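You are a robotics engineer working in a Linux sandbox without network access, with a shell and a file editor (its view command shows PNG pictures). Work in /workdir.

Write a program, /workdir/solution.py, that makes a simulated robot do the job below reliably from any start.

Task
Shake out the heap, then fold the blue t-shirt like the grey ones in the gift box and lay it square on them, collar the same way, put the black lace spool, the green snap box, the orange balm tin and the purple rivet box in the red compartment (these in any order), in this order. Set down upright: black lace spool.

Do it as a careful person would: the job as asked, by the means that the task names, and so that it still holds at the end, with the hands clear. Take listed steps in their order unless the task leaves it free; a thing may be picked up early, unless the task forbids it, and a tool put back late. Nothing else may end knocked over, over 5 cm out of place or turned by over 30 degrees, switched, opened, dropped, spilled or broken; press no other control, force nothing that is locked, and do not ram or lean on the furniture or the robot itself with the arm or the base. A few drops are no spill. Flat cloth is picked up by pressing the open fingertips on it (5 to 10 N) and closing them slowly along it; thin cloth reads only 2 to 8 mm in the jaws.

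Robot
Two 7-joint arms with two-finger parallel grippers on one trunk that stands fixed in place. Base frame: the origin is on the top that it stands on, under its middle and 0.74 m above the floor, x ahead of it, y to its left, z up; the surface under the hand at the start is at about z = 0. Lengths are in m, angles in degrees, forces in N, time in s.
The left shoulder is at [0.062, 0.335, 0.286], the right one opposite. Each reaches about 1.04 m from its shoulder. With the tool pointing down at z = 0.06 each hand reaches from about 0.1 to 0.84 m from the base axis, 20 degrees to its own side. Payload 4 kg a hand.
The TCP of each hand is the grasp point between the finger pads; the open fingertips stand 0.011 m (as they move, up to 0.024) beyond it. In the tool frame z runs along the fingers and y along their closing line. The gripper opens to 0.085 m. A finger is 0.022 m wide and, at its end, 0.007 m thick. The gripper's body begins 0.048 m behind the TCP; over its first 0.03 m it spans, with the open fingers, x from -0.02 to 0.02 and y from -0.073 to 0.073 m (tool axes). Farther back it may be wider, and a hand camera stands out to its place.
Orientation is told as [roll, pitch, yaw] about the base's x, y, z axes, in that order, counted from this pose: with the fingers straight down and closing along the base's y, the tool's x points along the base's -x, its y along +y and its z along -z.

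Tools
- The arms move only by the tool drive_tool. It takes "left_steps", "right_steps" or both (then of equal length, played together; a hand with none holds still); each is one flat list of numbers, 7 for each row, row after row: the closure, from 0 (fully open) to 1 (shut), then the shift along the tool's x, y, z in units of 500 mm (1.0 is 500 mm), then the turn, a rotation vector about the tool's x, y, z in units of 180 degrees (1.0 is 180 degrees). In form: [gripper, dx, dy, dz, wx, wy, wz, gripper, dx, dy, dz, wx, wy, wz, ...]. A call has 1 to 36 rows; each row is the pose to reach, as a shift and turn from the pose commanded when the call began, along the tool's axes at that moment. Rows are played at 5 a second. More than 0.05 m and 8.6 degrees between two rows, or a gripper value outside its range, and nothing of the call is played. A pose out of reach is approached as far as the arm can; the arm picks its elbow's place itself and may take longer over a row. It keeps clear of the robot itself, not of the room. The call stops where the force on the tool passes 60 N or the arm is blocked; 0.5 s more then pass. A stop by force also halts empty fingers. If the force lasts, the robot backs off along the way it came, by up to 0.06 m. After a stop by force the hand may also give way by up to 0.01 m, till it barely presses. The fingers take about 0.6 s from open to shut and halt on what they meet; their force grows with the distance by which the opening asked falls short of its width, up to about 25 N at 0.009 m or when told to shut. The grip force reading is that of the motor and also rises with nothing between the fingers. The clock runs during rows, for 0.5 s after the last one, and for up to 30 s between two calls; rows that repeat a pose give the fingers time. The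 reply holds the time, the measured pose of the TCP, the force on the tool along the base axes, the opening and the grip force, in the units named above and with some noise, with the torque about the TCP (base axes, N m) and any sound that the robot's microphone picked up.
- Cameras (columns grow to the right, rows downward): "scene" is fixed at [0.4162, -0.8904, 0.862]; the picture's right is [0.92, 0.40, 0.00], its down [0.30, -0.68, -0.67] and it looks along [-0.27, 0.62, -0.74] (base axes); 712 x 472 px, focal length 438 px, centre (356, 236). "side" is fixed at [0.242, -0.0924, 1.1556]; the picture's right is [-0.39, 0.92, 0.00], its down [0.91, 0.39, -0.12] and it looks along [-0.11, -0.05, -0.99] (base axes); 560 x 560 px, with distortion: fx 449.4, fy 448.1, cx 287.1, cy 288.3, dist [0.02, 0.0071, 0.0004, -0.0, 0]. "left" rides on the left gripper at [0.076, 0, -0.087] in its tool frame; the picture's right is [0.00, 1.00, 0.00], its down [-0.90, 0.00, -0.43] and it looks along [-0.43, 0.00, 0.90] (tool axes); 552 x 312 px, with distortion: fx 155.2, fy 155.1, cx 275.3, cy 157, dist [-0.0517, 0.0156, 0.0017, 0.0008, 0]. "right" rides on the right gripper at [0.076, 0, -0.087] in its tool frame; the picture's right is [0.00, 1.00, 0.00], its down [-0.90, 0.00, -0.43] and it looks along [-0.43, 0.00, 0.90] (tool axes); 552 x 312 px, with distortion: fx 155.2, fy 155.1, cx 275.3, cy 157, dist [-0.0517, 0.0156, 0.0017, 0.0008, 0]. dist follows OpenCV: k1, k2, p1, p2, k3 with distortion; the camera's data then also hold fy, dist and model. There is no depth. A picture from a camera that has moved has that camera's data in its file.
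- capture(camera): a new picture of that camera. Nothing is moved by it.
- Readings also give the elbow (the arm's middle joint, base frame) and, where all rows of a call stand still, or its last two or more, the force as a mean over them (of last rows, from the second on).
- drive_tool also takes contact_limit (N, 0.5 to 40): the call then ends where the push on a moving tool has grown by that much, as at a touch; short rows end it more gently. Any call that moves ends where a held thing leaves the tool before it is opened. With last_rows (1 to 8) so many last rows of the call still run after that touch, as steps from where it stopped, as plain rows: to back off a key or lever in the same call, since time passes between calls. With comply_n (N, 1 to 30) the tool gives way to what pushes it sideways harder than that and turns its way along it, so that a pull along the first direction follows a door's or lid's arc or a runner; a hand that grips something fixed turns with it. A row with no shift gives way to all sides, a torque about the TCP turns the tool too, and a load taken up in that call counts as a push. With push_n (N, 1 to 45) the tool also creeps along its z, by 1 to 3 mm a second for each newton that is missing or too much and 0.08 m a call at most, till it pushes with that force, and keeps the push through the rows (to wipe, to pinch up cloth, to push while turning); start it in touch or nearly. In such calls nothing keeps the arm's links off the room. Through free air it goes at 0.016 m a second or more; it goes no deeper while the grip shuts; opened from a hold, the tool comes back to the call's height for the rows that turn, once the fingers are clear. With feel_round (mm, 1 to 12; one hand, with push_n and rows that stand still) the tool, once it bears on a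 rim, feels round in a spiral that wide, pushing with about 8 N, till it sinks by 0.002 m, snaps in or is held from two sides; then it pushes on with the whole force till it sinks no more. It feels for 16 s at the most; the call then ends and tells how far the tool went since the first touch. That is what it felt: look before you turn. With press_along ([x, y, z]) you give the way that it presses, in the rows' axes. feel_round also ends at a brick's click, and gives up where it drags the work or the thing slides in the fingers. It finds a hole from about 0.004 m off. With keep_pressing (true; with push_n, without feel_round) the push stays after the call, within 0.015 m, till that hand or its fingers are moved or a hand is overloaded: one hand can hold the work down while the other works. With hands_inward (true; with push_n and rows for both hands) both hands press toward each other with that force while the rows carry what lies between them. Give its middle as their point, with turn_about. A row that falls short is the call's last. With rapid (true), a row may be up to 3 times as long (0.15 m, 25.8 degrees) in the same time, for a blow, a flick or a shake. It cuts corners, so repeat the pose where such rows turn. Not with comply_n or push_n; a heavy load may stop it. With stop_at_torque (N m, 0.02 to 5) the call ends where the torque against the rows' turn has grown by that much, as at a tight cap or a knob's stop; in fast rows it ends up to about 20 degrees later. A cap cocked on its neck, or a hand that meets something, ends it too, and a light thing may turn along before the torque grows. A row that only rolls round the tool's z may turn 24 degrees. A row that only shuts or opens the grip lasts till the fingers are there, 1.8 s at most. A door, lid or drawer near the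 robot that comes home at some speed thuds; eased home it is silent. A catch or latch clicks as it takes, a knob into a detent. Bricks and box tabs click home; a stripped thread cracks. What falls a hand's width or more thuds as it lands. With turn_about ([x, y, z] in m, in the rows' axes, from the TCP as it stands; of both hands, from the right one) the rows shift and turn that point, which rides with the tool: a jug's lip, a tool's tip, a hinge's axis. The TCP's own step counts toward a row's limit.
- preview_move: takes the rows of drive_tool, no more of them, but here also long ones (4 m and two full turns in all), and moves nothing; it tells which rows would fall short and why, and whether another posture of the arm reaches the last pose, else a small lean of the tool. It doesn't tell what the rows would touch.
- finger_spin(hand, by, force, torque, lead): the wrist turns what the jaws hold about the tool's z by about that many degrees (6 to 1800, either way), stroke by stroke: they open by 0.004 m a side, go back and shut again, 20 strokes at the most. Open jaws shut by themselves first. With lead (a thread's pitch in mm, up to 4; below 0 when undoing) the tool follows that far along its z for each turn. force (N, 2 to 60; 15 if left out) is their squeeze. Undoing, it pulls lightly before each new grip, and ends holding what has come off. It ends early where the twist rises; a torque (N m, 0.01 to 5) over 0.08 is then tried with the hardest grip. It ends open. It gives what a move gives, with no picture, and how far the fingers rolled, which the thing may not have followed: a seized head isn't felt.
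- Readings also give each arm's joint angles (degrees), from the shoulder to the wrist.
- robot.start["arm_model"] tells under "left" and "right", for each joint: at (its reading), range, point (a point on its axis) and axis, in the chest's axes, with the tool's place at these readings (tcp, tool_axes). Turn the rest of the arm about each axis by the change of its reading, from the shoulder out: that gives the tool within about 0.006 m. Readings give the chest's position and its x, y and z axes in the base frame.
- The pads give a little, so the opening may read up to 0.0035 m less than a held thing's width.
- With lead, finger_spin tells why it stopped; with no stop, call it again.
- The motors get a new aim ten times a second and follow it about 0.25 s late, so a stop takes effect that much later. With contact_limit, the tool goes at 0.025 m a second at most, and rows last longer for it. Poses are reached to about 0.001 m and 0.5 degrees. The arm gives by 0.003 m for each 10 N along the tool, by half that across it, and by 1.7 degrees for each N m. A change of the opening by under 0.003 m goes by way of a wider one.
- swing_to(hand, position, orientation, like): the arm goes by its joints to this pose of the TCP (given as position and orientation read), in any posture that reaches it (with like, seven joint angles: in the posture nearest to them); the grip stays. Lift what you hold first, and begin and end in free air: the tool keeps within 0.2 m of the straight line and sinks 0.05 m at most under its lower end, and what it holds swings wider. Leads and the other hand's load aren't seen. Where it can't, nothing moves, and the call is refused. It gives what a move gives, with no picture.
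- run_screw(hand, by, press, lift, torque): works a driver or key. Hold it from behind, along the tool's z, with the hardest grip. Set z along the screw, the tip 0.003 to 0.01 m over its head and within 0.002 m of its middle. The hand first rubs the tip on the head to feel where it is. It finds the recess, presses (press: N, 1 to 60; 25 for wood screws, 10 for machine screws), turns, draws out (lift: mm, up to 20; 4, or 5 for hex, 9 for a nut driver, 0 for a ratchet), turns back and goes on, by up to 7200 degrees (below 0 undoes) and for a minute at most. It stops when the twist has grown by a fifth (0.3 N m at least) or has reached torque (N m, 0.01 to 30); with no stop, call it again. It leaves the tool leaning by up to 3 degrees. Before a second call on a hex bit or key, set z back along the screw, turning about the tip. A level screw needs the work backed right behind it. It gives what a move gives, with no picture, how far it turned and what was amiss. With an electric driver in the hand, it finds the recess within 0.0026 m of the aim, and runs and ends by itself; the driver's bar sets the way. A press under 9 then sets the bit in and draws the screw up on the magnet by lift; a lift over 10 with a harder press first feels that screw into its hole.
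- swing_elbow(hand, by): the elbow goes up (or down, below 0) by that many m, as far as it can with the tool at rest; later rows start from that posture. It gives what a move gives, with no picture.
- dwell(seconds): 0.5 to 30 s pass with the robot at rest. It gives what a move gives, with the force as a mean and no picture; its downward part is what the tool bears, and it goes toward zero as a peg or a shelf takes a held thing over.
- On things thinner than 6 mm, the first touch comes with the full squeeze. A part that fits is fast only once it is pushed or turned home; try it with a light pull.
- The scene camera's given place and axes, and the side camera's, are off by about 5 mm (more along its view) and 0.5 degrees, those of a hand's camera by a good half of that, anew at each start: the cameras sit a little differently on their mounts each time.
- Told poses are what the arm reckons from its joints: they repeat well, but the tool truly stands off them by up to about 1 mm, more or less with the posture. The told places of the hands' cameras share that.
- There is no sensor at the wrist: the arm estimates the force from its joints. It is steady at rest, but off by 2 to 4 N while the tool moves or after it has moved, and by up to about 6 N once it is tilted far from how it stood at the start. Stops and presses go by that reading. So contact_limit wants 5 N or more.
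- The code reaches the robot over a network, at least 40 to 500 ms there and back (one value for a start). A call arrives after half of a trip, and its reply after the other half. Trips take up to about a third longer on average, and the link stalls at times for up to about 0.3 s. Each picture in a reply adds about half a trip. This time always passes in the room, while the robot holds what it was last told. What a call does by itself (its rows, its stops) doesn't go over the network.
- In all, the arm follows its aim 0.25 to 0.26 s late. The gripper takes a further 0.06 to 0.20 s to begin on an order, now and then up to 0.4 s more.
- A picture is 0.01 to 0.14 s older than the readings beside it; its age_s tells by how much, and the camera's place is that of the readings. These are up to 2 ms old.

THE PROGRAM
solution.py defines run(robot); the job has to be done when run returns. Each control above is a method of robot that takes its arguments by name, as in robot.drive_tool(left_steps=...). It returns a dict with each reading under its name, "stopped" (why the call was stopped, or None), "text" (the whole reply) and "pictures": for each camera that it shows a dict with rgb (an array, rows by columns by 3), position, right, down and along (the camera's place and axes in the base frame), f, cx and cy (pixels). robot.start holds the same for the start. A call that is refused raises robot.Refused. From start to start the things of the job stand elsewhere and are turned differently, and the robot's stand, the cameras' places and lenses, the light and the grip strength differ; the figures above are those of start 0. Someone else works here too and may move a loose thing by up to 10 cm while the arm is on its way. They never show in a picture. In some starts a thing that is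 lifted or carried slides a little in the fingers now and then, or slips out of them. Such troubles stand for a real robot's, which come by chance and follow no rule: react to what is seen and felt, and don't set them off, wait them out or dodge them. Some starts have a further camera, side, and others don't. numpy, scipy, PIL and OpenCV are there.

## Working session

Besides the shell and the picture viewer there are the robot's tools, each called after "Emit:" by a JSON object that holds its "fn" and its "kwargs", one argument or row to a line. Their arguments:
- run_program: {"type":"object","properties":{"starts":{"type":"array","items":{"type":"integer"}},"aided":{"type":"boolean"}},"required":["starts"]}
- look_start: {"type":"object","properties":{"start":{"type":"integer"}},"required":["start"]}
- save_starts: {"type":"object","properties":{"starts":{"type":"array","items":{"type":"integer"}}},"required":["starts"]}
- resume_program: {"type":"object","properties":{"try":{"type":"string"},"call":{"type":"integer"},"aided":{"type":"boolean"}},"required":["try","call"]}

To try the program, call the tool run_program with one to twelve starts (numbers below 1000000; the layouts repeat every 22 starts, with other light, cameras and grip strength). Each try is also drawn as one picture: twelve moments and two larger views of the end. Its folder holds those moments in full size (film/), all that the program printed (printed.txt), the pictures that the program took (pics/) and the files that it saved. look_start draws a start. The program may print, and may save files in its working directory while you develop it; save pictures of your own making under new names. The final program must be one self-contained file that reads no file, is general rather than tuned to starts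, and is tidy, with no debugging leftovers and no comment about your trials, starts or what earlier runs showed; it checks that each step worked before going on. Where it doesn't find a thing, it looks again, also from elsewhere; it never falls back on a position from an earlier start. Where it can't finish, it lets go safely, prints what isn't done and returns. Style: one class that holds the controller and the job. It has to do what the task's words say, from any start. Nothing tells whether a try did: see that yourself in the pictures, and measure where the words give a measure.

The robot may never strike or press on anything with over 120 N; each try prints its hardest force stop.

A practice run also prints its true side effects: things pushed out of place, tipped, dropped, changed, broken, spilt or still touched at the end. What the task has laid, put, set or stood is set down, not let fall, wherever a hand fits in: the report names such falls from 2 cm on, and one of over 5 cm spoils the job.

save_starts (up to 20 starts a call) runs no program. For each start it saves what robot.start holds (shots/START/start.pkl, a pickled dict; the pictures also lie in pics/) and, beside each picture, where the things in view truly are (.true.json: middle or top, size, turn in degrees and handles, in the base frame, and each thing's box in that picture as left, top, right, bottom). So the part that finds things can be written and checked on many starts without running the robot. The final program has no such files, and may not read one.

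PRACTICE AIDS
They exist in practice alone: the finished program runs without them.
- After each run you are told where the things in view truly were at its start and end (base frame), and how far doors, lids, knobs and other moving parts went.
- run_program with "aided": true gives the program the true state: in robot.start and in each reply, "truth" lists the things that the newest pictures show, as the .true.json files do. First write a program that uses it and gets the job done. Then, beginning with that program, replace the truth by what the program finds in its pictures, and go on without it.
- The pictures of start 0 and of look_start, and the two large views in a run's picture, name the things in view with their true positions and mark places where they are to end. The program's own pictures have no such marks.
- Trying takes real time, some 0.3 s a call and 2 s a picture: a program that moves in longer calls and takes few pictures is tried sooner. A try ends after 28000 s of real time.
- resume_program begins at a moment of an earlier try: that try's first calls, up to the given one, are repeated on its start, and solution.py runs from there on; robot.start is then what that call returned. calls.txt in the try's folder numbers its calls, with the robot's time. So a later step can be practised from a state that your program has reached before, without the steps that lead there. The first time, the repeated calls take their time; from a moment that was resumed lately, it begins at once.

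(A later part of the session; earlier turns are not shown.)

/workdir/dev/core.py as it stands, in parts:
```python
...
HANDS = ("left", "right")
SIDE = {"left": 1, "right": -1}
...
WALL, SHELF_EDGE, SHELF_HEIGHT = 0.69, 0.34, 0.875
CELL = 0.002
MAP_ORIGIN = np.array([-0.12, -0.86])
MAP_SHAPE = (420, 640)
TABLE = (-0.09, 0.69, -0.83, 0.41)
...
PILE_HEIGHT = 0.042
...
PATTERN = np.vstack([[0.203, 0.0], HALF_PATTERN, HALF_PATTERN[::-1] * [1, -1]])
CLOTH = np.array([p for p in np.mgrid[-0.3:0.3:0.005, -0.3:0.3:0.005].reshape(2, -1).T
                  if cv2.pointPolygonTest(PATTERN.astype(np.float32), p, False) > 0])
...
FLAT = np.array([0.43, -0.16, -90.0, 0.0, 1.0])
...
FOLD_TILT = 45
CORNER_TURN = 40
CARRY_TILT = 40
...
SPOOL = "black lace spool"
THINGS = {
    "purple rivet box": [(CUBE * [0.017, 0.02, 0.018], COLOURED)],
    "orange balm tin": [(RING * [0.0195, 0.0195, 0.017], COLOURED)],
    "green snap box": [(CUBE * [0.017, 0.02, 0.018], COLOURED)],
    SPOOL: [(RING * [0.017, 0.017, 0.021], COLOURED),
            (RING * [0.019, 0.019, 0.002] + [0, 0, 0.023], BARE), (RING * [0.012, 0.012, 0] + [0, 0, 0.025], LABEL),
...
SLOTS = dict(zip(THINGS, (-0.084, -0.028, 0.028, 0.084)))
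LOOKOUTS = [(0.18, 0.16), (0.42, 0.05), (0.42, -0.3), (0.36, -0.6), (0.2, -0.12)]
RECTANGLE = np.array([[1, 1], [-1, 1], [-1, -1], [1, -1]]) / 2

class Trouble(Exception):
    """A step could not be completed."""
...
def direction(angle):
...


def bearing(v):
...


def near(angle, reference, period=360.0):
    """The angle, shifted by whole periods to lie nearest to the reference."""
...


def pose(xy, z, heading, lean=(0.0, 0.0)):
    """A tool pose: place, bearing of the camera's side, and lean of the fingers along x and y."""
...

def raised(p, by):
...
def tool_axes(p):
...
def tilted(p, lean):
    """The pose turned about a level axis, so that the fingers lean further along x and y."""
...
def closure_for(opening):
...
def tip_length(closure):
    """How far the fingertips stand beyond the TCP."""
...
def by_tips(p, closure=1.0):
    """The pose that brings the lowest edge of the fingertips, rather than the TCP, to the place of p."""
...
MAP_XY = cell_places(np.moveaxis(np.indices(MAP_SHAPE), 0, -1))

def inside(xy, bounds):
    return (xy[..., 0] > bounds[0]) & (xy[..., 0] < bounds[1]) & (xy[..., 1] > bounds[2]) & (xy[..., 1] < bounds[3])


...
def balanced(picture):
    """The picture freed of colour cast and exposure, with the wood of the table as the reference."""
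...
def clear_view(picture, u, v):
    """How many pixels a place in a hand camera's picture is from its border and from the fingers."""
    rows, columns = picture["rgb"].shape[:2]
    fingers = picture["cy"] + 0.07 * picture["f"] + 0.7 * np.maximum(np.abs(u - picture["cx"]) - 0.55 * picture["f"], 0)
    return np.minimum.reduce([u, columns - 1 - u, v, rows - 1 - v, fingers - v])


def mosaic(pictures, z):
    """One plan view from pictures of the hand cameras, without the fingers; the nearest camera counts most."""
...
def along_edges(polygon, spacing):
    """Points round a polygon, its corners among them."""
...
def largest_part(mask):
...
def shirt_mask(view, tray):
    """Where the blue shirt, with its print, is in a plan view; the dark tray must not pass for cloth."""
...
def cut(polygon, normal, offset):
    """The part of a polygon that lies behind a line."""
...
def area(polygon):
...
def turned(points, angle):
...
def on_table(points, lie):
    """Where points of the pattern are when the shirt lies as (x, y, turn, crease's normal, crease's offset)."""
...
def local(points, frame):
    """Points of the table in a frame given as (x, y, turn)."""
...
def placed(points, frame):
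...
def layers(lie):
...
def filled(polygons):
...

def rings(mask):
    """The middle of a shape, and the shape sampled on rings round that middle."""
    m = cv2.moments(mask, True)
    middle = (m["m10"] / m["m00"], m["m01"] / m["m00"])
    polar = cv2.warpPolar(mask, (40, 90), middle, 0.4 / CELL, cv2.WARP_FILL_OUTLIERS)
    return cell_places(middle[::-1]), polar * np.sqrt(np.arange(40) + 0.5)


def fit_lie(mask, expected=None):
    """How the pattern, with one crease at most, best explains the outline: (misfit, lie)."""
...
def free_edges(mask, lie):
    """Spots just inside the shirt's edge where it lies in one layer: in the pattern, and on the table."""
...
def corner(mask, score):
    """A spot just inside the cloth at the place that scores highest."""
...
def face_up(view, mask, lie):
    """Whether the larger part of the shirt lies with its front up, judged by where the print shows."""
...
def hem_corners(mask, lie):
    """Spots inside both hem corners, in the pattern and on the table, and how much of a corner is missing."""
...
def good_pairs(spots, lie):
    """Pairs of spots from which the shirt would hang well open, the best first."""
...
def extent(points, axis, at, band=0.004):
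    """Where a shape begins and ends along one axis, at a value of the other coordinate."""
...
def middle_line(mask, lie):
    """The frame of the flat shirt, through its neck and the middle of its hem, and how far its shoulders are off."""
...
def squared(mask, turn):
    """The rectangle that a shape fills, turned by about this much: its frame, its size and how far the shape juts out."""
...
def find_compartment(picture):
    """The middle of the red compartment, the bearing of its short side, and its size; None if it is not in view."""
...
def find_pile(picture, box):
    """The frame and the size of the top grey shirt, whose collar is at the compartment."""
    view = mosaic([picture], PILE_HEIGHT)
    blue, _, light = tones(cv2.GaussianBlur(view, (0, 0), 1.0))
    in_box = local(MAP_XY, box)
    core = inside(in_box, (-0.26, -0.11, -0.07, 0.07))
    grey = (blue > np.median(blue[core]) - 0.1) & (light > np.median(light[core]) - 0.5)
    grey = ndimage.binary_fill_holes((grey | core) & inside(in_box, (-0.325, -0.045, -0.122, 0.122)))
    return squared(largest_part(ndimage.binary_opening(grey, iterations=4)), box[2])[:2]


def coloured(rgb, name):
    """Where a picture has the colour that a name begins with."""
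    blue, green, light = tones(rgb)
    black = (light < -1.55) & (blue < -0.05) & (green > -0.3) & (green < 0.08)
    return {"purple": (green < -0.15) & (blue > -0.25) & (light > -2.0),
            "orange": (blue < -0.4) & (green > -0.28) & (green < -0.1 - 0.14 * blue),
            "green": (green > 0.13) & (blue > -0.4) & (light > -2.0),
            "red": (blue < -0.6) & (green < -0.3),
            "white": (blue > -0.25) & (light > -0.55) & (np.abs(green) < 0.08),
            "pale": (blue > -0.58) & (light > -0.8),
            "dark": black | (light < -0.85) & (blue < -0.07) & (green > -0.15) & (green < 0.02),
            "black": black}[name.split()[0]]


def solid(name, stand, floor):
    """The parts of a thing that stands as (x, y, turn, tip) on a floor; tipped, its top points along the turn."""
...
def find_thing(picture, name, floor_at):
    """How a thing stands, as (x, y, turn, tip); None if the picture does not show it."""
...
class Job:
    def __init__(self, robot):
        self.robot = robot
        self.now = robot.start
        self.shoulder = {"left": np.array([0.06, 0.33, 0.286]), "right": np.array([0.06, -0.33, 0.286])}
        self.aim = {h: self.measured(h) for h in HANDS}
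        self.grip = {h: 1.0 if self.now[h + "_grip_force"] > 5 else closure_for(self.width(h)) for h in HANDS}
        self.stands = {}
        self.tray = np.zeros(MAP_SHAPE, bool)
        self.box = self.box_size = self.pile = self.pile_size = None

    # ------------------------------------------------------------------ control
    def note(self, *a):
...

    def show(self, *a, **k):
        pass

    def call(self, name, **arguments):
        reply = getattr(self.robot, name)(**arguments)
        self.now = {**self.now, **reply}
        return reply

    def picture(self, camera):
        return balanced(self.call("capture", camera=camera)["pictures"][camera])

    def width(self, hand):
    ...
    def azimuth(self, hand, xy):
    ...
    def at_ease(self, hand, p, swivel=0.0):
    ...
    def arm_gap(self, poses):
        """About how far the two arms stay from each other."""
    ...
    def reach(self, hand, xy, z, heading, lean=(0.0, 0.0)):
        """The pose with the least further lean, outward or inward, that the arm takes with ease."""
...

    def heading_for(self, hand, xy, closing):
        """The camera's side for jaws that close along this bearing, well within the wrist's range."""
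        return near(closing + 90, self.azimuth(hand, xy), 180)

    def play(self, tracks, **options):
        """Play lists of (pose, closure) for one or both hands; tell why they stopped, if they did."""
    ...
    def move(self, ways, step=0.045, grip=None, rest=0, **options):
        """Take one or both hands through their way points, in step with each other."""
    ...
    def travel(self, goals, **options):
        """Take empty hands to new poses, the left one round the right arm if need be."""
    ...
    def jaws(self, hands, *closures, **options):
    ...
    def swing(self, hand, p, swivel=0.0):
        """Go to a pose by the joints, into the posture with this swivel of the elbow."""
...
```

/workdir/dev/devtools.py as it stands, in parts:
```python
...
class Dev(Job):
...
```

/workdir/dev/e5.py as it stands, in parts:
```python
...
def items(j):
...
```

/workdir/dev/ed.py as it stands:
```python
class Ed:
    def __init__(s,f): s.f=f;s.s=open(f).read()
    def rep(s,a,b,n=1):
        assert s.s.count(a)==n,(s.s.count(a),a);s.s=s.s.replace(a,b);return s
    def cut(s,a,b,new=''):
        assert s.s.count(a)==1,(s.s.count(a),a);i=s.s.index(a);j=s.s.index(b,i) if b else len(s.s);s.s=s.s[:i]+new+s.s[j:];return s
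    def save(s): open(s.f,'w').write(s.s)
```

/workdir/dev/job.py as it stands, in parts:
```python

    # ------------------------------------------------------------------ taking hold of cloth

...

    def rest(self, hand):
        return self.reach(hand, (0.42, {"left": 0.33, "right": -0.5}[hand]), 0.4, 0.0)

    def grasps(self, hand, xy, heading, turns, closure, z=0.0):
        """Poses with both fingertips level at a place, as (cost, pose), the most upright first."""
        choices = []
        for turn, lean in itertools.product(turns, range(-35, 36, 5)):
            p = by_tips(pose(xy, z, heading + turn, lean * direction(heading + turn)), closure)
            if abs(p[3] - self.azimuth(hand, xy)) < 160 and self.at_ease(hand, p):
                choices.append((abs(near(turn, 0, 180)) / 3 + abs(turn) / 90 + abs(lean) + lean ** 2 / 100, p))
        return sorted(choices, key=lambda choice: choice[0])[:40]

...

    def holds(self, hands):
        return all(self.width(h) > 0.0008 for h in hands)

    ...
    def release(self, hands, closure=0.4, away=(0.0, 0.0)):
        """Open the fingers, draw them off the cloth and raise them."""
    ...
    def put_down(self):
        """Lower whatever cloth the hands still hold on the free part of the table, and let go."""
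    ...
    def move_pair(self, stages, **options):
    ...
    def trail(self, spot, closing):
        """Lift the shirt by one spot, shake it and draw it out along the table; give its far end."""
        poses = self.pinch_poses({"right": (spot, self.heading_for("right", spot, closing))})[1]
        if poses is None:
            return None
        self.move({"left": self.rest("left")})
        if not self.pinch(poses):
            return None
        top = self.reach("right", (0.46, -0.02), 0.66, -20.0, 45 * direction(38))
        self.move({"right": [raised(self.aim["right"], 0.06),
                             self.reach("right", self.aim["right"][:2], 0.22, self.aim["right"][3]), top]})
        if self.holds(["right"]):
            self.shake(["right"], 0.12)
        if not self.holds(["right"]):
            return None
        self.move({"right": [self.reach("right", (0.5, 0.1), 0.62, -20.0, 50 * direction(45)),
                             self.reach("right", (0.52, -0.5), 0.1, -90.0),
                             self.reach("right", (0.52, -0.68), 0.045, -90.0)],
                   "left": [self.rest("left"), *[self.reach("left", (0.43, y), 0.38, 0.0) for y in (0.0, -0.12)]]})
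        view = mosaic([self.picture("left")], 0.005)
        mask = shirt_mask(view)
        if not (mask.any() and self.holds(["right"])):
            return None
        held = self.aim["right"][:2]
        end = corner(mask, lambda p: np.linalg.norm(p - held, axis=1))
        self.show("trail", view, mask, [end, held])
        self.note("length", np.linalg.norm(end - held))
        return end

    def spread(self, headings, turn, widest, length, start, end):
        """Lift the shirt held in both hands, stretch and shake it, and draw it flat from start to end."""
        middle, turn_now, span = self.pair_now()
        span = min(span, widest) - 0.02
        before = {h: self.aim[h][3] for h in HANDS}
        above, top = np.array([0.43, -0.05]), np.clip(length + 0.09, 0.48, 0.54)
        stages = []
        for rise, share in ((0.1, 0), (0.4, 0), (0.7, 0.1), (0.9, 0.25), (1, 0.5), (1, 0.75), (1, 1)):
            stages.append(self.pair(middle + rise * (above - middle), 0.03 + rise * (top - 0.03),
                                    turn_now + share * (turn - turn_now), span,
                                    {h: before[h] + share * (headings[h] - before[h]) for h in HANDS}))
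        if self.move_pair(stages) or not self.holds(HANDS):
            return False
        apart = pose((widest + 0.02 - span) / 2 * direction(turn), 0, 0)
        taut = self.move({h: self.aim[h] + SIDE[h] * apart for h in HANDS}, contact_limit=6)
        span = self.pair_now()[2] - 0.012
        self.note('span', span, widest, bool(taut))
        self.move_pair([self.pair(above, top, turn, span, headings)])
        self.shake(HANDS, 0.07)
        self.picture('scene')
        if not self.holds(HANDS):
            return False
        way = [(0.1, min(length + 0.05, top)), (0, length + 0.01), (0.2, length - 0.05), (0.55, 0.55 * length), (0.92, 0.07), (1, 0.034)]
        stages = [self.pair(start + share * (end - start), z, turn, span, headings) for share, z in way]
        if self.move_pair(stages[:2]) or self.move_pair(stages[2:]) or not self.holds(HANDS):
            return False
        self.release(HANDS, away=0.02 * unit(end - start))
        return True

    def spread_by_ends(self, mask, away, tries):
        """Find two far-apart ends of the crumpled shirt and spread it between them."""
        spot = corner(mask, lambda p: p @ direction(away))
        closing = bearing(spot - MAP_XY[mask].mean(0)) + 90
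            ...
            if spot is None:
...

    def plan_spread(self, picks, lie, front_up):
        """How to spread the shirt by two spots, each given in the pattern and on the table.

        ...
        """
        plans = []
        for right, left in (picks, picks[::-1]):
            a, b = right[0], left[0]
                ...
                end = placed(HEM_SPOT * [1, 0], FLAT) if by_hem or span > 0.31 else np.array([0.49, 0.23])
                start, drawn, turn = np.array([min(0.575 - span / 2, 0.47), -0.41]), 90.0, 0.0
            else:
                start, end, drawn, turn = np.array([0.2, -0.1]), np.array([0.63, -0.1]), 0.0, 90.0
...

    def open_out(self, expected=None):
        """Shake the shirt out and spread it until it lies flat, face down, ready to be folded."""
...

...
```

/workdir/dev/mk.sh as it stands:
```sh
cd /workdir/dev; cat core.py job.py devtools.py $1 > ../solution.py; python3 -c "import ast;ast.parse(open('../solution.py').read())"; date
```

```bash
cd /workdir/dev; cat > p2.py <<'E'
from ed import Ed
e=Ed('core.py')
e.rep('''    fingers = picture["cy"] + 0.07 * picture["f"] + 0.7 * np.maximum(np.abs(u - picture["cx"]) - 0.55 * picture["f"], 0)
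''','''    aside = np.abs(u - picture["cx"]) / picture["f"]
    between = 0.48 * (aside < 0.3) * (picture.get("opening", 0.0) > 0.07)
    fingers = picture["cy"] + picture["f"] * (0.07 + between + 0.7 * np.maximum(aside - 0.55, 0))
''')
e.rep('''    def picture(self, camera):
        return balanced(self.call("capture", camera=camera)["pictures"][camera])
''','''    def picture(self, hand):
        return balanced({**self.call("capture", camera=hand)["pictures"][hand], "opening": self.width(hand)})
''')
e.rep('''        self.tray = np.zeros(MAP_SHAPE, bool)
        self.box = self.box_size = self.pile = self.pile_size = None
''','''        self.tray = self.room = self.box = self.box_size = self.pile = self.pile_size = None
''')
e.rep('''def inside(xy, bounds):''','''def at(grid, places):
    """The values of a map at places on the table."""
    cells = np.clip(np.round((np.asarray(places) - MAP_ORIGIN) / CELL).astype(int), 0, np.array(MAP_SHAPE) - 1)
    return grid[cells[..., 0], cells[..., 1]]


def inside(xy, bounds):''')
e.rep('''            "white":''','''            "slate": (np.abs(blue - 0.1) < 0.13) & (np.abs(light + 0.95) < 0.35) & (np.abs(green) < 0.1),
            "white":''')
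e.rep('''LOOKOUTS = [(0.18, 0.16), (0.42, 0.05), (0.42, -0.3), (0.36, -0.6), (0.2, -0.12)]
''','''LOOKOUTS = [(0.15, 0.15), (0.45, 0.05), (0.45, -0.3), (0.4, -0.6), (0.2, -0.12)]
FREE_PLACE = np.array([0.45, -0.2])
''')
e.rep('''    def show(self, *a, **k):
        pass
''','''    def show(self, *a, **k):
        pass

    def snap(self, *a, **k):
        pass
''')
e.rep('''    def heading_for(self''','''    def easiest(self, options, gap=0.045):
        """Of each hand's poses, listed with their costs, the cheapest that keep the arms apart: (cost, poses)."""
        ranked = [sorted(choices, key=lambda choice: choice[0])[:40] for choices in options.values()]
        for option in sorted(itertools.product(*ranked), key=lambda o: sum(cost for cost, _ in o)):
            poses = {h: p for h, (_, p) in zip(options, option)}
            if len(poses) == 1 or self.arm_gap(poses) > gap:
                return sum(cost for cost, _ in option), poses
        return math.inf, None

    def heading_for(self''')
e.save()

e=Ed('job.py')
e.cut('    # ------------------------------------------------------------------ taking hold of cloth','    def rest(self','''    # ------------------------------------------------------------------ looking

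    def look_from(self, xy, z, heading=0.0):
        """A picture from the right hand, with its camera about over a place."""
        xy = np.asarray(xy) - 0.076 * direction(heading)
        poses = self.pinch_poses({"right": (xy, heading)}, (0,), 0.0, z)[1]
        self.move(poses or {"right": self.reach("right", xy, z, heading)}, grip=0.0)
        return self.picture("right")

    def overview(self, z):
        """Raise both hands over the free part of the table and take a plan view."""
        self.travel({"left": self.reach("left", (0.44, 0.02), 0.4, 0.0),
                     "right": self.reach("right", (0.34, -0.27), 0.42, 0.0)})
        return mosaic([self.picture(h) for h in HANDS], z)

    def survey(self, z=0.004):
        """A plan view of the table and the shirt in it."""
        view = self.overview(z)
        for place in LOOKOUTS:
            mask = shirt_mask(view, self.tray)
            if mask.sum() * CELL ** 2 > 0.004:
                return view, mask
            self.move({"left": self.rest("left")})
            view = mosaic([self.look_from(np.add(place, (0.1, 0)), 0.3)], z)
        raise Trouble("the blue t-shirt is not to be seen")

    def find_box(self):
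        """Measure the red compartment and the pile of grey shirts behind it."""
        for place in [(0.24, -0.57) if self.box is None else self.box[:2] - (0.04, 0), *LOOKOUTS[::-1]]:
            for _ in range(3):
                picture = self.look_from(place, 0.34)
                found = find_compartment(picture)
                if found is None:
                    break
                place = found[0][:2] - (0.04, 0)
                if np.linalg.norm(picture["position"][:2] - place) < 0.05:
                    self.box, self.box_size = found
                    return picture
        raise Trouble("the red compartment is not to be seen")

    def box_walls(self):
        """Points along the walls of the gift box and of its compartment."""
        compartment = RECTANGLE * (self.box_size + 0.004)
        whole = compartment.copy()
        whole[1:3, 0] = 2 * local(self.pile[:2], self.box)[0] + compartment[0, 0]
        return placed(np.vstack([along_edges(whole, 0.005), along_edges(compartment, 0.005)]), self.box)

    def look_around(self):
        """Bring the arms into their working posture and find the gift box, the tray and the free room."""
        self.swing("left", self.reach("left", (0.44, 0.1), 0.4, 0.0))
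        self.swing("right", self.reach("right", (0.35, -0.27), 0.42, 0.0))
        picture = self.find_box()
        self.pile, self.pile_size = find_pile(picture, self.box)
        slate = coloured(self.overview(0.008), "slate") & inside(MAP_XY, TABLE)
        tray = MAP_XY[largest_part(ndimage.binary_opening(slate, iterations=2))]
        self.tray = ndimage.binary_dilation(hull_mask(tray), iterations=3)
        self.room = CELL * ndimage.distance_transform_edt(~(self.tray | hull_mask(self.box_walls())))
        self.note('BOX', self.box, self.box_size, self.pile, self.pile_size, 'tray', tray.min(0), tray.max(0))

    # ------------------------------------------------------------------ taking hold of cloth

''')
e.cut('    def grasps(self','    def holds(self','''    def grasps(self, hand, xy, heading, turns, closure, z):
        """Poses with both fingertips level at a place, as (cost, pose); the more upright, the cheaper."""
        choices = []
        for turn, lean in itertools.product(turns, range(-35, 36, 5)):
            p = by_tips(pose(xy, z, heading + turn, lean * direction(heading + turn)), closure)
            if abs(p[3] - self.azimuth(hand, xy)) < 160 and self.at_ease(hand, p):
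                choices.append((abs(near(turn, 0, 180)) / 3 + abs(turn) / 90 + abs(lean) + lean ** 2 / 100, p))
        return choices

    def tilts(self, hand, tips, way, best, least, away=(0.0, 0.0)):
        """Poses for the fingertips, tilted along a way by as near to the best angle as the arm allows, with costs."""
        choices = []
        for tilt, aside in itertools.product(range(best, least - 1, -5), range(-30, 31, 10)):
            p = by_tips(tilted(tilted(tips, aside * turned(way, 90)), tilt * way))
            if self.at_ease(hand, p) and self.at_ease(hand, p + pose(away, 0.02, 0)):
                choices.append((best - tilt + abs(aside) / 2 + aside ** 2 / 40, p))
        return choices

    def pinch_poses(self, spots, turns=range(-90, 91, 15), closure=0.55, z=0.0):
        """The best poses for pinching at spots given as (place, heading) for each hand: (cost, poses)."""
        return self.easiest({h: self.grasps(h, *spot, turns, closure, z) for h, spot in spots.items()})

    def pinch(self, poses, closure=0.55, sweeps=None, thickness=0.004):
        """Press the open fingertips on the cloth and close them along it; tell whether every hand has cloth."""
        self.travel({h: raised(p, 0.1) for h, p in poses.items()}, grip=closure)
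        self.move({h: raised(p, thickness + 0.02) for h, p in poses.items()})
        if any(np.linalg.norm(self.aim[h][:2] - p[:2]) > 0.01 or self.aim[h][2] > p[2] + 0.05 for h, p in poses.items()):
            self.note('NOT THERE')
            return False
        self.move({h: raised(p, thickness) for h, p in poses.items()}, step=0.01)
        self.play({h: [(self.aim[h] + share * pose(sweeps[h] if sweeps else (0, 0), 0, 0), closure + share * (1 - closure))
                       for share in (0, 0, 0, 0.25, 0.5, 0.75, 1, 1)] for h in poses}, push_n=7)
        self.note('pinched', [self.width(h) for h in poses])
        return self.holds(poses)

    def pinch_edge(self, poses, inward, bite, thickness):
        """Pinch with one finger this far inside an edge and the other beside the cloth; the poses are on the edge."""
        opening, ways = bite + 0.009, {h: direction(inward[h]) for h in poses}
        tilt = math.degrees((thickness - 0.004) / 2 / opening)
        shift = bite - opening / 2 - tip_length(1.0) * math.radians(tilt)
        return self.pinch({h: tilted(p + pose(shift * ways[h], 0, 0), tilt * ways[h]) for h, p in poses.items()},
                          closure_for(opening), {h: opening / 2 * way for h, way in ways.items()}, thickness)

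''')
e.rep('return all(self.width(h) > 0.0008 for h in hands)','return all(0.0008 < self.width(h) < 0.025 for h in hands)')
e.rep('''        mask = shirt_mask(view)
        if not (mask.any()''','''        mask = shirt_mask(view, self.tray) & (self.room > 0.03)
        if not (mask.any()''')
e.rep("        self.picture('scene')\n        if not self.holds(HANDS):","        if not self.holds(HANDS):")
e.rep('spot = corner(mask, lambda p: p @ direction(away))','spot = corner(mask, lambda p: p @ direction(away) - (at(self.room, p) < 0.04))')
e.rep('''        plans = []
        for right, left in (picks, picks[::-1]):''','''        if at(self.room, [place for _, place in picks]).min() < 0.028:
            return None
        plans = []
        for right, left in (picks, picks[::-1]):''')
e.rep('''                start, drawn, turn = np.array([min(0.575 - span / 2, 0.47), -0.41]), 90.0, 0.0
''','''                start, drawn, turn = np.array([min(0.575 - span / 2, 0.47), -0.425]), 90.0, 0.0
                cloth = on_table(CLOTH, np.array([*-turned((a + b) / 2, drawn - normal), drawn - normal, normal, offset]))
                while end[1] > 0.11 and at(self.tray, cloth + end + (-0.02, 0.02)).any():
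                    end = end - (0, 0.02)
''')
e.cut('    def open_out(self',None,'''    def open_out(self):
        """Shake the shirt out and spread it until it lies flat, face down, ready to be folded."""
        expected, misses = None, 0
        for attempt in range(self.attempts):
            view, mask = self.survey()
            openness = mask.sum() * CELL ** 2 / area(PATTERN)
            pairs, lie, front_up = [], FLAT, False
            if openness > 0.35:
                misfit, lie = fit_lie(mask, expected)
                front_up = face_up(view, mask, lie)
                hem, missing = hem_corners(mask, lie)
                self.note('STATE', attempt, 'misfit', misfit, 'open', openness, 'up', front_up, 'missing', missing, lie)
                in_place = abs(near(lie[2] - FLAT[2], 0)) < 10 and np.linalg.norm(lie[:2] - FLAT[:2]) < 0.045
                if in_place and openness > 0.89 and missing < 0.035 and not front_up:
                    frame, shoulders_off = middle_line(mask, lie)
                    self.note('MIDDLE', frame, shoulders_off)
                    if shoulders_off < 0.005:
                        self.show('flat', view, mask, [], layers(frame))
                        return mask, frame
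                if misfit < 0.23:
                    pairs = [hem] * int(missing < 0.07) + good_pairs(free_edges(mask, lie), lie)
            plan = next(filter(None, (self.plan_spread(picks, lie, front_up) for picks in pairs[misses // 2:])), None)
            self.show('state', view, mask, [p[:2] for p in plan[0].values()] if plan else [], layers(lie))
            expected = None
            if not plan:
                away = bearing((0.4, 0.05) - MAP_XY[mask].mean(0)) + (0, 50, -50)[attempt % 3]
                self.spread_by_ends(mask, away, 2 if openness < 0.35 else 1)
            elif self.pinch(plan[0]) and self.spread(*plan[1]):
                expected = plan[2]
            misses = misses + 1 if plan and expected is None else 0
            self.put_down()
        raise Trouble("the shirt could not be spread flat")

    # ------------------------------------------------------------------ folding

    def fold(self, edges, inward, thickness, bend):
        """Lay an edge over a crease. It is taken at one or two entries of (place, bearing of the pinch, distance)."""
        plans = []
        for hands in (HANDS, HANDS[::-1]) if len(edges) == 2 else (["right"],):
            entries = {h: edges[hands.index(h)] for h in sorted(hands)}
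            spots = {h: (place, self.heading_for(h, place, closing)) for h, (place, closing, _) in entries.items()}
            plans.append((*self.pinch_poses(spots, (-180, 0, 180)), entries))
        _, poses, entries = min(plans, key=lambda plan: plan[0])
        if poses is None:
            self.note('NO FOLD POSES', edges)
            return
        way, options = direction(inward), {}
        for hand, (place, closing, distance) in entries.items():
            held = place + BITE * direction(closing)
            end = held + (2 * (distance - (held - place) @ way) - bend) * way
            options[hand] = self.tilts(hand, pose(end, 0.012 + 2 * thickness, poses[hand][3]), -way, FOLD_TILT, -45, 0.03 * way)
        ends = self.easiest(options)[1]
        if len(poses) == 1:
            self.move({"left": self.rest("left")})
        if ends and self.pinch_edge(poses, {h: entry[1] for h, entry in entries.items()}, BITE, thickness):
            arcs = {h: [raised(self.aim[h] + (1 - math.cos(t)) / 2 * (ends[h] - self.aim[h]),
                               0.75 * (distance - BITE + 0.005) * math.sin(t)) for t in np.linspace(0, math.pi, 13)[1:]]
                    for h, (_, _, distance) in entries.items()}
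            if not self.move(arcs, step=0.03):
                self.snap('scene', 'right')
                self.release(poses, 0.77, 0.03 * way)
        self.put_down()

    def fold_side(self, mask, frame, side, crease):
        """Fold one side in at this distance from the middle line, and tuck in a sleeve that juts out."""
        for _ in range(4):
            cloth = local(MAP_XY[mask], frame) * [1, side]
            along = np.arange(extent(cloth, 0, crease - 0.02, 0.02)[0] + 0.022, 0.18, 0.004)
            beyond = np.array([extent(cloth, 1, u)[1] for u in along]) - crease
            bump = beyond - ndimage.grey_opening(beyond, 30, mode="nearest")
            self.note('SIDE', side, (1000 * beyond[::6]).astype(int), 'bump', bump.max())
            if np.percentile(beyond, 70) > 0.028:
                sleeve = np.argmax(np.where(np.abs(along - 0.11) < 0.03, beyond + along / 2, -1))
                picks = [(along[k], beyond[k], 0.0) for k in (0, sleeve) if beyond[k] > 0.028]
            elif np.minimum(bump, beyond)[along > -0.05].max() > 0.012:
                tip = np.argmax(bump * (along > -0.05))
                picks = [(along[tip], max(beyond[tip], beyond[tip] - bump[tip] + BITE + 0.002), 0.025)]
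            else:
                picks = []
            if not picks:
                break
            edges = []
            for u, distance, extra in picks:
                distance -= max(0.0, placed([u, side * (crease + distance)], frame)[0] - (WALL - 0.068))
                edges.append((placed([u, side * (crease + distance)], frame), frame[2] - 90 * side, distance + extra))
            self.fold(edges, frame[2] - 90 * side, 0.004, 0.007)
            view, mask = self.survey(0.006)
            self.show('side', view, mask, [e[0] for e in edges], [placed(RECTANGLE * [0.475, 2 * crease] - [0.0175, 0], frame)])
        return mask

    def fold_in_half(self, mask, frame):
        """Lay the hem on the shoulders."""
        for _ in range(3):
            cloth = local(MAP_XY[mask], frame)
            hem, collar = cloth[:, 0].min(), cloth[:, 0].max()
            if collar - hem < 0.38:
                break
            edges = []
            for side, border in zip((-1, 1), extent(cloth, 1, hem + 0.03, 0.01)):
                v = border - side * (0.02 - CORNER_TURN * 0.0003)
                u = extent(cloth, 0, border - side * 0.015, 0.008)[0]
                edges.append((placed([u, v], frame), frame[2] - side * CORNER_TURN, (collar - 0.006 - u) / 2))
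            self.fold(edges, frame[2], 0.008, 0.0)
            view, mask = self.survey(0.01)
            self.show('half', view, mask, [e[0] for e in edges])
            self.snap('scene')
        return mask

    # ------------------------------------------------------------------ laying on the pile

    def carry_to_pile(self, mask, frame, size):
        """Take the folded shirt by its fold in both hands and draw it, face up, as far on to the pile as they reach."""
        cloth, span, bite = local(MAP_XY[mask], frame), size[1] - 0.05, BITE + 0.006
        length, ahead = size[0] - bite, direction(self.pile[2])

        def tips(hand, middle, z, turn):
            outward = SIDE[hand] * direction(turn + 90)
            return pose(middle + span / 2 * outward, z, turn - 90, -{"left": 25, "right": 0}[hand] * outward)

        def station(middle, z, turn, best):
            return self.easiest({h: self.tilts(h, tips(h, middle, z, turn), direction(turn), best, -CARRY_TILT)
                                 for h in HANDS}, 0.035)[1]

        turn = near(frame[2] + 180, 90)
        edges = {h: placed([extent(cloth, 0, -SIDE[h] * span / 2, 0.008)[0], 0], frame) for h in HANDS}
        lifted = edges["left"] + 0.14 * direction(frame[2])
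        stages = [station(edges["left"] + shift * direction(frame[2]), z, turn, 0) for shift, z in ((0.045, 0.08), (0.12, 0.23))]
        for end in np.arange(-0.07, 0.08, 0.01):
            if station(placed([end, 0], self.pile), PILE_HEIGHT + 0.02, self.pile[2], 0):
                break
        start, top = placed([end + length + 0.03, 0], self.pile), length + 0.075
        stages += [station(lifted + share * (start - lifted) + (0.04 * math.sin(math.pi * share), 0), top,
                           turn + share * (self.pile[2] - turn), round(20 * share)) for share in np.linspace(0, 1, 6)]
        stages += [station(placed([end + u, 0], self.pile), PILE_HEIGHT + z, self.pile[2], best) for u, z, best in (
            (length - 0.03, length - 0.04, 20), (0.5 * length, 0.5 * length, 20), (0.03, 0.045, 10), (0, 0.02, 0))]
        self.note('CARRY end', end, [s and np.round(s['left'][4:]).tolist() for s in stages])
        poses = {h: by_tips(tips(h, edges[h], 0.004, turn), 0.55) for h in HANDS}
        if not all(stages) or not self.pinch_edge(poses, dict.fromkeys(HANDS, frame[2]), bite, 0.014):
            return False
        if self.move_pair(stages[:3], step=0.03) or not self.holds(HANDS):
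            return False
        self.snap('scene')
        if self.move_pair(stages[3:8], step=0.03) or not self.holds(HANDS):
            return False
        self.snap('scene')
        self.move_pair(stages[8:], step=0.02)
        self.snap('scene')
        self.release(HANDS, 0.65)
        self.move({"left": [raised(stages[-3]["left"], 0.04), self.reach("left", (0.36, -0.2), 0.25, -60.0), self.rest("left")]})
        return True

    def square_up(self, length):
        """Draw the folded shirt by an edge until it lies square on the pile; give its frame, size and jut."""
        for left_over in reversed(range(5)):
            view = mosaic([self.look_from(placed([0.07, 0], self.pile), 0.32)], PILE_HEIGHT + 0.008)
            mask = shirt_mask(view, self.tray)
            if not mask.any():
                return None
            frame, size, jut = squared(mask, self.pile[2])
            self.show('pile', view, mask, [], [placed(RECTANGLE * self.pile_size, self.pile)])
            self.snap('scene')
            error, twist = local(self.pile[:2], frame), math.radians(self.pile[2] - frame[2])
            if error[0] < -0.03:
                error[0] -= (length - size[0]) / 2
            self.note('PILE', error, math.degrees(twist), size, jut)
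            axis = int(abs(error[1]) > -error[0])
            if not left_over or abs(error[axis]) < 0.008:
                return frame, size, jut
            cloth, outward = local(MAP_XY[mask], frame), np.sign(error) * (np.arange(2) == axis)
            edges = [extent(cloth, axis, s, 0.008)[int(error[axis] > 0)] * np.abs(outward) + s * (outward == 0)
                     for s in np.arange(-0.04, 0.041, 0.005)]
            edge = min(edges, key=lambda r: abs((turned(r, 90) @ error) / (r @ r + 0.085 ** 2) - twist) + 20 * r[1 - axis] ** 2)
            self.draw_edge(placed(edge, frame), placed(edge + error, frame), frame[2] + bearing(-outward), math.degrees(twist))

    def draw_edge(self, edge, goal, inward, twist):
        """Pinch an edge of the shirt on the pile and slide it to a goal."""
        way, bite = direction(inward), BITE + 0.006
        poses = self.pinch_poses({"right": (edge, self.heading_for("right", edge, inward))}, (-180, 0, 180), z=PILE_HEIGHT)[1]
        if poses and self.pinch_edge(poses, {"right": inward}, bite, 0.012):
            goal = self.pile[:2] + turned(goal + bite * way - self.pile[:2], twist)
            tips = pose(goal, PILE_HEIGHT + 0.014, poses["right"][3] + twist, poses["right"][4:])
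            end = self.easiest({"right": self.tilts("right", tips, way, 35, -20, -0.03 * way)})[1]
            if end:
                self.move({"right": [raised(self.aim["right"], 0.012), end["right"]]}, step=0.012)
                self.snap('scene')
            self.release(["right"], 0.7, -0.03 * way)
        elif self.grip["right"] == 1:
            self.release(["right"], 0.7)

    def pack_shirt(self):
        """Shake out, fold and lay the shirt; begin again where the outcome is not neat."""
        mask, frame = self.open_out()
        for side in (1, -1):
            mask = self.fold_side(mask, frame, side, self.pile_size[1] / 2)
        mask = self.fold_in_half(mask, frame)
        frame, size, jut = squared(mask, frame[2])
        self.note('FOLDED', frame, size, jut)
        for _ in range(2):
            if np.abs(size - self.pile_size).max() > 0.05:
                break
            if self.carry_to_pile(mask, frame, size):
                self.square_up(size[0])
                return
            self.put_down()
            mask = self.survey(0.01)[1]
            frame, size, jut = squared(mask, frame[2])
        raise Trouble("the shirt could not be folded neatly")

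    # ------------------------------------------------------------------ small things

    def floor_at(self, xy):
        if (np.abs(local(xy, self.pile)) < self.pile_size / 2).all():
            return PILE_HEIGHT + 0.015
        return 0.004 if at(self.room, xy) == 0 else 0.0

    def locate(self, name):
        """Look for a thing, first where it was last known to be and then from other places."""
        for x, y in [self.stands[name][:2]] * 2 + LOOKOUTS if name in self.stands else LOOKOUTS:
            picture = self.look_from((np.clip(x + 0.12, 0.25, 0.64), min(y, 0.15)), 0.22)
            for other in THINGS:
                stand = find_thing(picture, other, self.floor_at) if other == name or other not in self.stands else None
                if stand is not None:
                    self.stands[other] = stand
                if other == name:
                    found = stand
            self.note('LOCATE', name, found)
            if found is not None:
                return found
        raise Trouble(f"the {name} is not to be seen")

    def obstacles(self, name):
        """Points on the walls of the box and round the other things."""
        others = [np.vstack([points[:, :2] for points, _ in solid(other, stand, 0.0)]).astype(np.float32)
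                  for other, stand in self.stands.items() if other != name]
        return np.vstack([self.box_walls()] + [along_edges(cv2.convexHull(points)[:, 0], 0.005) for points in others])

    def grasp_for(self, name, stand):
        """How to take a thing: the pose, the opening, and by how much the hand is to tip it up."""
        place, floor, obstacles = stand[:2], self.floor_at(stand[:2]), self.obstacles(name)
        if name == SPOOL and stand[3]:
            heading = near(stand[2] + 180 if stand[3] == 90 else -90, self.azimuth("right", place))
            p = pose(place, floor + 0.023, heading, 50 * direction(heading))
            p[:3] -= 0.008 * tool_axes(p)[:, 2]
            in_the_way = inside(local(obstacles, [*place, heading]), (-0.13, 0.04, -0.08, 0.08)).any()
            if abs(heading) < 140 and self.at_ease("right", p) and at(self.room, place) > 0.05 and not in_the_way:
                return p, 0.075, 90
        body = np.vstack([points[:, :2] for points, _ in solid(name, stand, floor)])
        headings = stand[2] % 90 + np.arange(-180, 180, 90) if "box" in name or stand[3] == 90 else range(-90, 91, 15)
        choices = []
        for heading in headings:
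            along, across = np.abs(local(obstacles, [*place, heading])).T
            width = np.ptp(body @ direction(heading + 90))
            for spare in (0.075 - width, 0.016, 0.009):
                room = np.maximum(along - 0.011, across - (width + spare) / 2 - 0.008).min()
                penalty = abs(heading) / 2 + 20000 * max(0.004 - room, 0) - 1000 * spare
                choices += [(cost + penalty, p, width + spare)
                            for cost, p in self.grasps("right", place, heading, (0,), 0.5, floor + 0.011)]
        if not choices:
            raise Trouble(f"the {name} is out of reach")
        _, p, opening = min(choices, key=lambda choice: choice[0])
        p[:2] = place - 0.012 * tool_axes(p)[:2, 2]
        return p, opening, 0

    def take(self, name):
        """Grip a thing, looking once more from close by; give by how much it is to be tipped, or None at a miss."""
        stand = self.stands[name]
        if name == SPOOL and stand[3] == 90 and at(self.room, stand[:2]) > 0.05:
            end_on = stand[:2] + 0.13 * direction(near(stand[2], bearing(FREE_PLACE + (0.05, 0) - stand[:2]), 180))
            seen = find_thing(self.look_from(end_on + (0.03, 0), 0.1), name, self.floor_at)
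            stand = stand if seen is None else seen
        for _ in range(4):
            self.move({"right": raised(self.grasp_for(name, stand)[0], 0.07)}, grip=0.1)
            before, stand = stand, find_thing(self.picture("right"), name, self.floor_at)
            self.note('CLOSE', name, stand)
            if stand is None:
                return None
            stand[2] = near(stand[2], before[2], 180)
            self.stands[name] = stand
            if np.linalg.norm(stand[:2] - before[:2]) < 0.007 and stand[3] == before[3]:
                break
        grasp, opening, tip = self.grasp_for(name, stand)
        self.move({"right": raised(grasp, 0.045)}, grip=closure_for(opening))
        self.move({"right": grasp}, contact_limit=8)
        if self.aim["right"][2] < grasp[2] + 0.008:
            self.jaws(["right"], closure_for(min(opening, 0.056)), 1.0)
            self.note('item width', self.width('right'))
            if 0.028 < self.width("right") < 0.053:
                return tip
        self.let_go(opening)
        return None

    def let_go(self, opening):
        self.jaws(["right"], *[closure_for(opening)] * 2)
        self.move({"right": raised(self.aim["right"], 0.09)})

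    def set_down(self, goal):
        """Lower the thing in the hand until it stands; tell whether it got down to about the goal."""
        self.move({"right": raised(goal, 0.03)}, step=0.02)
        for limit in (6, 9):
            if self.aim["right"][2] > goal[2] + 0.006:
                self.move({"right": raised(goal, -0.006)}, contact_limit=limit)
        return self.aim["right"][2] < goal[2] + 0.02

    def carry(self, name, tip):
        """Take the thing in the hand low over the table to its place; a spool that is not yet upright, to a free one."""
        stand, grasp = self.stands[name], self.aim["right"]
        middle = solid(name, stand, self.floor_at(stand[:2]))[0][0].mean(0)
        held = tool_axes(grasp).T @ (middle - grasp[:3])
        lean = grasp[4:] @ direction(grasp[3]) - tip

        def goal_at(place, heading):
            self.stands[name] = np.array([*place, stand[2] + heading - grasp[3], stand[3] - tip])
            p = pose(place, solid(name, self.stands[name], self.floor_at(place))[0][0].mean(0)[2], heading, lean * direction(heading))
            return p - [*tool_axes(p) @ held, 0, 0, 0]

        if name == SPOOL and stand[3] != tip:
            goal = goal_at(FREE_PLACE, -90.0 if tip else near(grasp[3] + 90 - stand[2], 0, 180))
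        else:
            goal = goal_at(placed([0, SLOTS[name]], self.box), self.box[2])
        out = np.array([FREE_PLACE[0], min(grasp[1], 0.06)])
        blocked = cKDTree(self.obstacles(name)).query(np.linspace(middle[:2], out, 40)[1:])[0].min() < 0.04
        rise = 0.06 if blocked else 0.025
        before = pose((max(FREE_PLACE[0], goal[0]), goal[1]), goal[2] + 0.025, goal[3], goal[4:])
        way = [raised(grasp, rise), pose(out, grasp[2] + rise, grasp[3], grasp[4:]), before, raised(before, 0.02), raised(goal, 0.045)]
        if tip:
            way.insert(2, pose(FREE_PLACE, before[2] + 0.01, goal[3], goal[4:]))
        if self.move({"right": way}) or self.width("right") < 0.02 or not self.set_down(goal):
            if self.width("right") < 0.02:
                self.stands[name][:2] = self.aim["right"][:2]
                self.move({"right": raised(self.aim["right"], 0.09)})
                return
            goal = goal_at(FREE_PLACE, goal[3])
            self.move({"right": [raised(self.aim["right"], 0.03), raised(before, 0.04), raised(goal, 0.05)]})
            self.set_down(goal)
        self.let_go(self.width("right") + 0.009)

    def in_compartment(self, name, stand, slack):
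        across, along = local(stand[:2], self.box)
        return abs(across) < 0.022 and abs(along) < 0.11 and abs(along - SLOTS[name]) < slack and not (name == SPOOL and stand[3])

    def stow(self, name, slack=0.012):
        """Put a thing in the red compartment and see that it is there."""
        for _ in range(7):
            if self.in_compartment(name, self.locate(name), slack):
                return
            tip = self.take(name)
            if tip is not None:
                self.carry(name, tip)
        if not self.in_compartment(name, self.locate(name), math.inf):
            raise Trouble(f"the {name} could not be put in the compartment")

    def pack_things(self):
        self.move({"left": self.rest("left") + pose((0.08, 0), 0, 0)})
        self.find_box()
        self.swing("right", self.reach("right", (0.38, -0.3), 0.25, 0.0))
        for name in THINGS:
            self.stow(name)
        for name in THINGS:
            self.stow(name, math.inf)
''')
e.save()
e=Ed('core.py')
e.rep('''def rings(mask):''','''def hull_mask(points):
    return filled([cv2.convexHull(points.astype(np.float32))[:, 0]] if len(points) else []) > 0


def rings(mask):''')
e.rep('''    return squared(largest_part(ndimage.binary_opening(grey, iterations=4)), box[2])[:2]''','''    frame, size, _ = squared(largest_part(ndimage.binary_opening(grey, iterations=4)), box[2])
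    return frame, size + 0.003''')
e.save()
e=Ed('devtools.py')
e.rep('''    def show(self''','''    def snap(self, *cams):
        for c in cams: self.call('capture', camera=c)
    def show(self''')
e.save()
E
python3 p2.py; cat > e6.py <<'E'

def run(robot):
    import traceback
    global BITE,FOLD_TILT,CORNER_TURN,CARRY_TILT
    j=Dev(robot); j.attempts=7
    k=int(abs(robot.start['left_position'][0]*1e4)+0.5)
    BITE=(0.018,0.024)[k%2]; CORNER_TURN=(0,40)[k//2%2]; CARRY_TILT=(15,40)[k//4%2]
    j.note('VARIANT',BITE,CORNER_TURN,CARRY_TILT)
    j.look_around()
    try: j.pack_shirt()
    except Exception: j.note('ERROR',traceback.format_exc()); j.put_down()
    try: j.pack_things()
    except Exception: j.note('ERROR',traceback.format_exc())
E
sh mk.sh e6.py; cat t6.py
```

```text
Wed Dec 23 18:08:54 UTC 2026
from fake import *
import os,time
os.chdir('tmp');f=Fake()
def fresh():
    j=S.Dev(f);j.now=dict(f.r);j.grip={h:0. for h in S.HANDS};j.swing('left', j.reach('left',(0.44,0.04),0.42,0.0));j.swing('right', j.reach('right',(0.35,-0.27),0.42,0.0));j.fold_tilt=30;j.fold_closure=0.6;j.carry_closure=0.3
    o=j.pinch
    def pinch(p,*a): print('  pinch',{h:v.round(2).tolist() for h,v in p.items()});return o(p,*a)
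    j.pinch=pinch
    return j
A=lambda j:{h:v.round(2).tolist() for h,v in j.aim.items()}
rect=lambda lie,u0,u1:S.filled([S.placed(np.array([[u0,-.103],[u0,.103],[u1,.103],[u1,-.103]]),lie)])>0
for d in ([0,0,0],[0.02,-0.02,4],[-0.02,-0.02,-4]):
    lie=S.FLAT+[*d,0,0];print(lie)
    for s in (-1,1): j=fresh();print(j.fold_side(S.filled(S.layers(lie))>0,lie,s,0.102),A(j))
    j=fresh();print(j.fold_in_half(rect(lie,-0.255,0.22),lie),A(j))
for box in ([0.273,-0.534,14],[0.271,-0.599,-13],[0.294,-0.616,-18],[0.319,-0.537,12],[0.305,-0.552,-4]):
    box=np.array(box);j=fresh();print(j.carry_to_pile(rect(lie,-0.015,0.22),lie,np.array([*S.placed([-0.18,0],box),box[2]]),0.235),A(j)['right'])
    f.r['truth']=[dict(name='red compartment',top=[*box[:2],0],yaw=box[2]-90)]+[dict(name=n,centre=[x,0.185,0],yaw=-90) for n,x in (('purple rivet box',0.271),('orange balm tin',0.199),('green snap box',0.127),('black lace spool',0.055))]
    j=fresh();S.items(j)
for x in (0.271,0.199,0.127,0.055): print(j.grasps('right',np.array([x,0.185]),0,(0,),0.5,0.014)[0])
```

```bash
cd /workdir; ls; ls dev; wc -l dev/core.py dev/job.py dev/devtools.py dev/e6.py dev/fake.py; ls runs | tail -20
```

```text
dev
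pics
runs
shots
solution.py
start0
base.py
boxes.pkl
core.py
core_v1.py
core_v2.py
devtools.py
e1.py
e2.py
e3.py
e4.py
e5.py
e6.py
ed.py
fake.py
geo.py
job.py
job_v1.py
job_v2.py
kin.py
m1.png
m2.png
mk.sh
montage.py
p1.py
p2.py
sheet.py
stats.py
stops.py
t1.py
t10.py
t11.py
t12.py
t13.py
t14.py
t15.py
t16.py
t17.py
t18.py
t2.py
t3.py
t4.py
t5.py
t6.py
t7.py
t8.py
t9.py
tmp
viz.py
  749 dev/core.py
  614 dev/job.py
   42 dev/devtools.py
   13 dev/e6.py
   41 dev/fake.py
 1459 total
006_start11
006_start12
006_start14
006_start17
006_start2
006_start3
006_start5
006_start7
007_start0
007_start1
007_start11
007_start12
007_start14
007_start17
007_start2
007_start3
007_start4
007_start5
007_start6
007_start7
```

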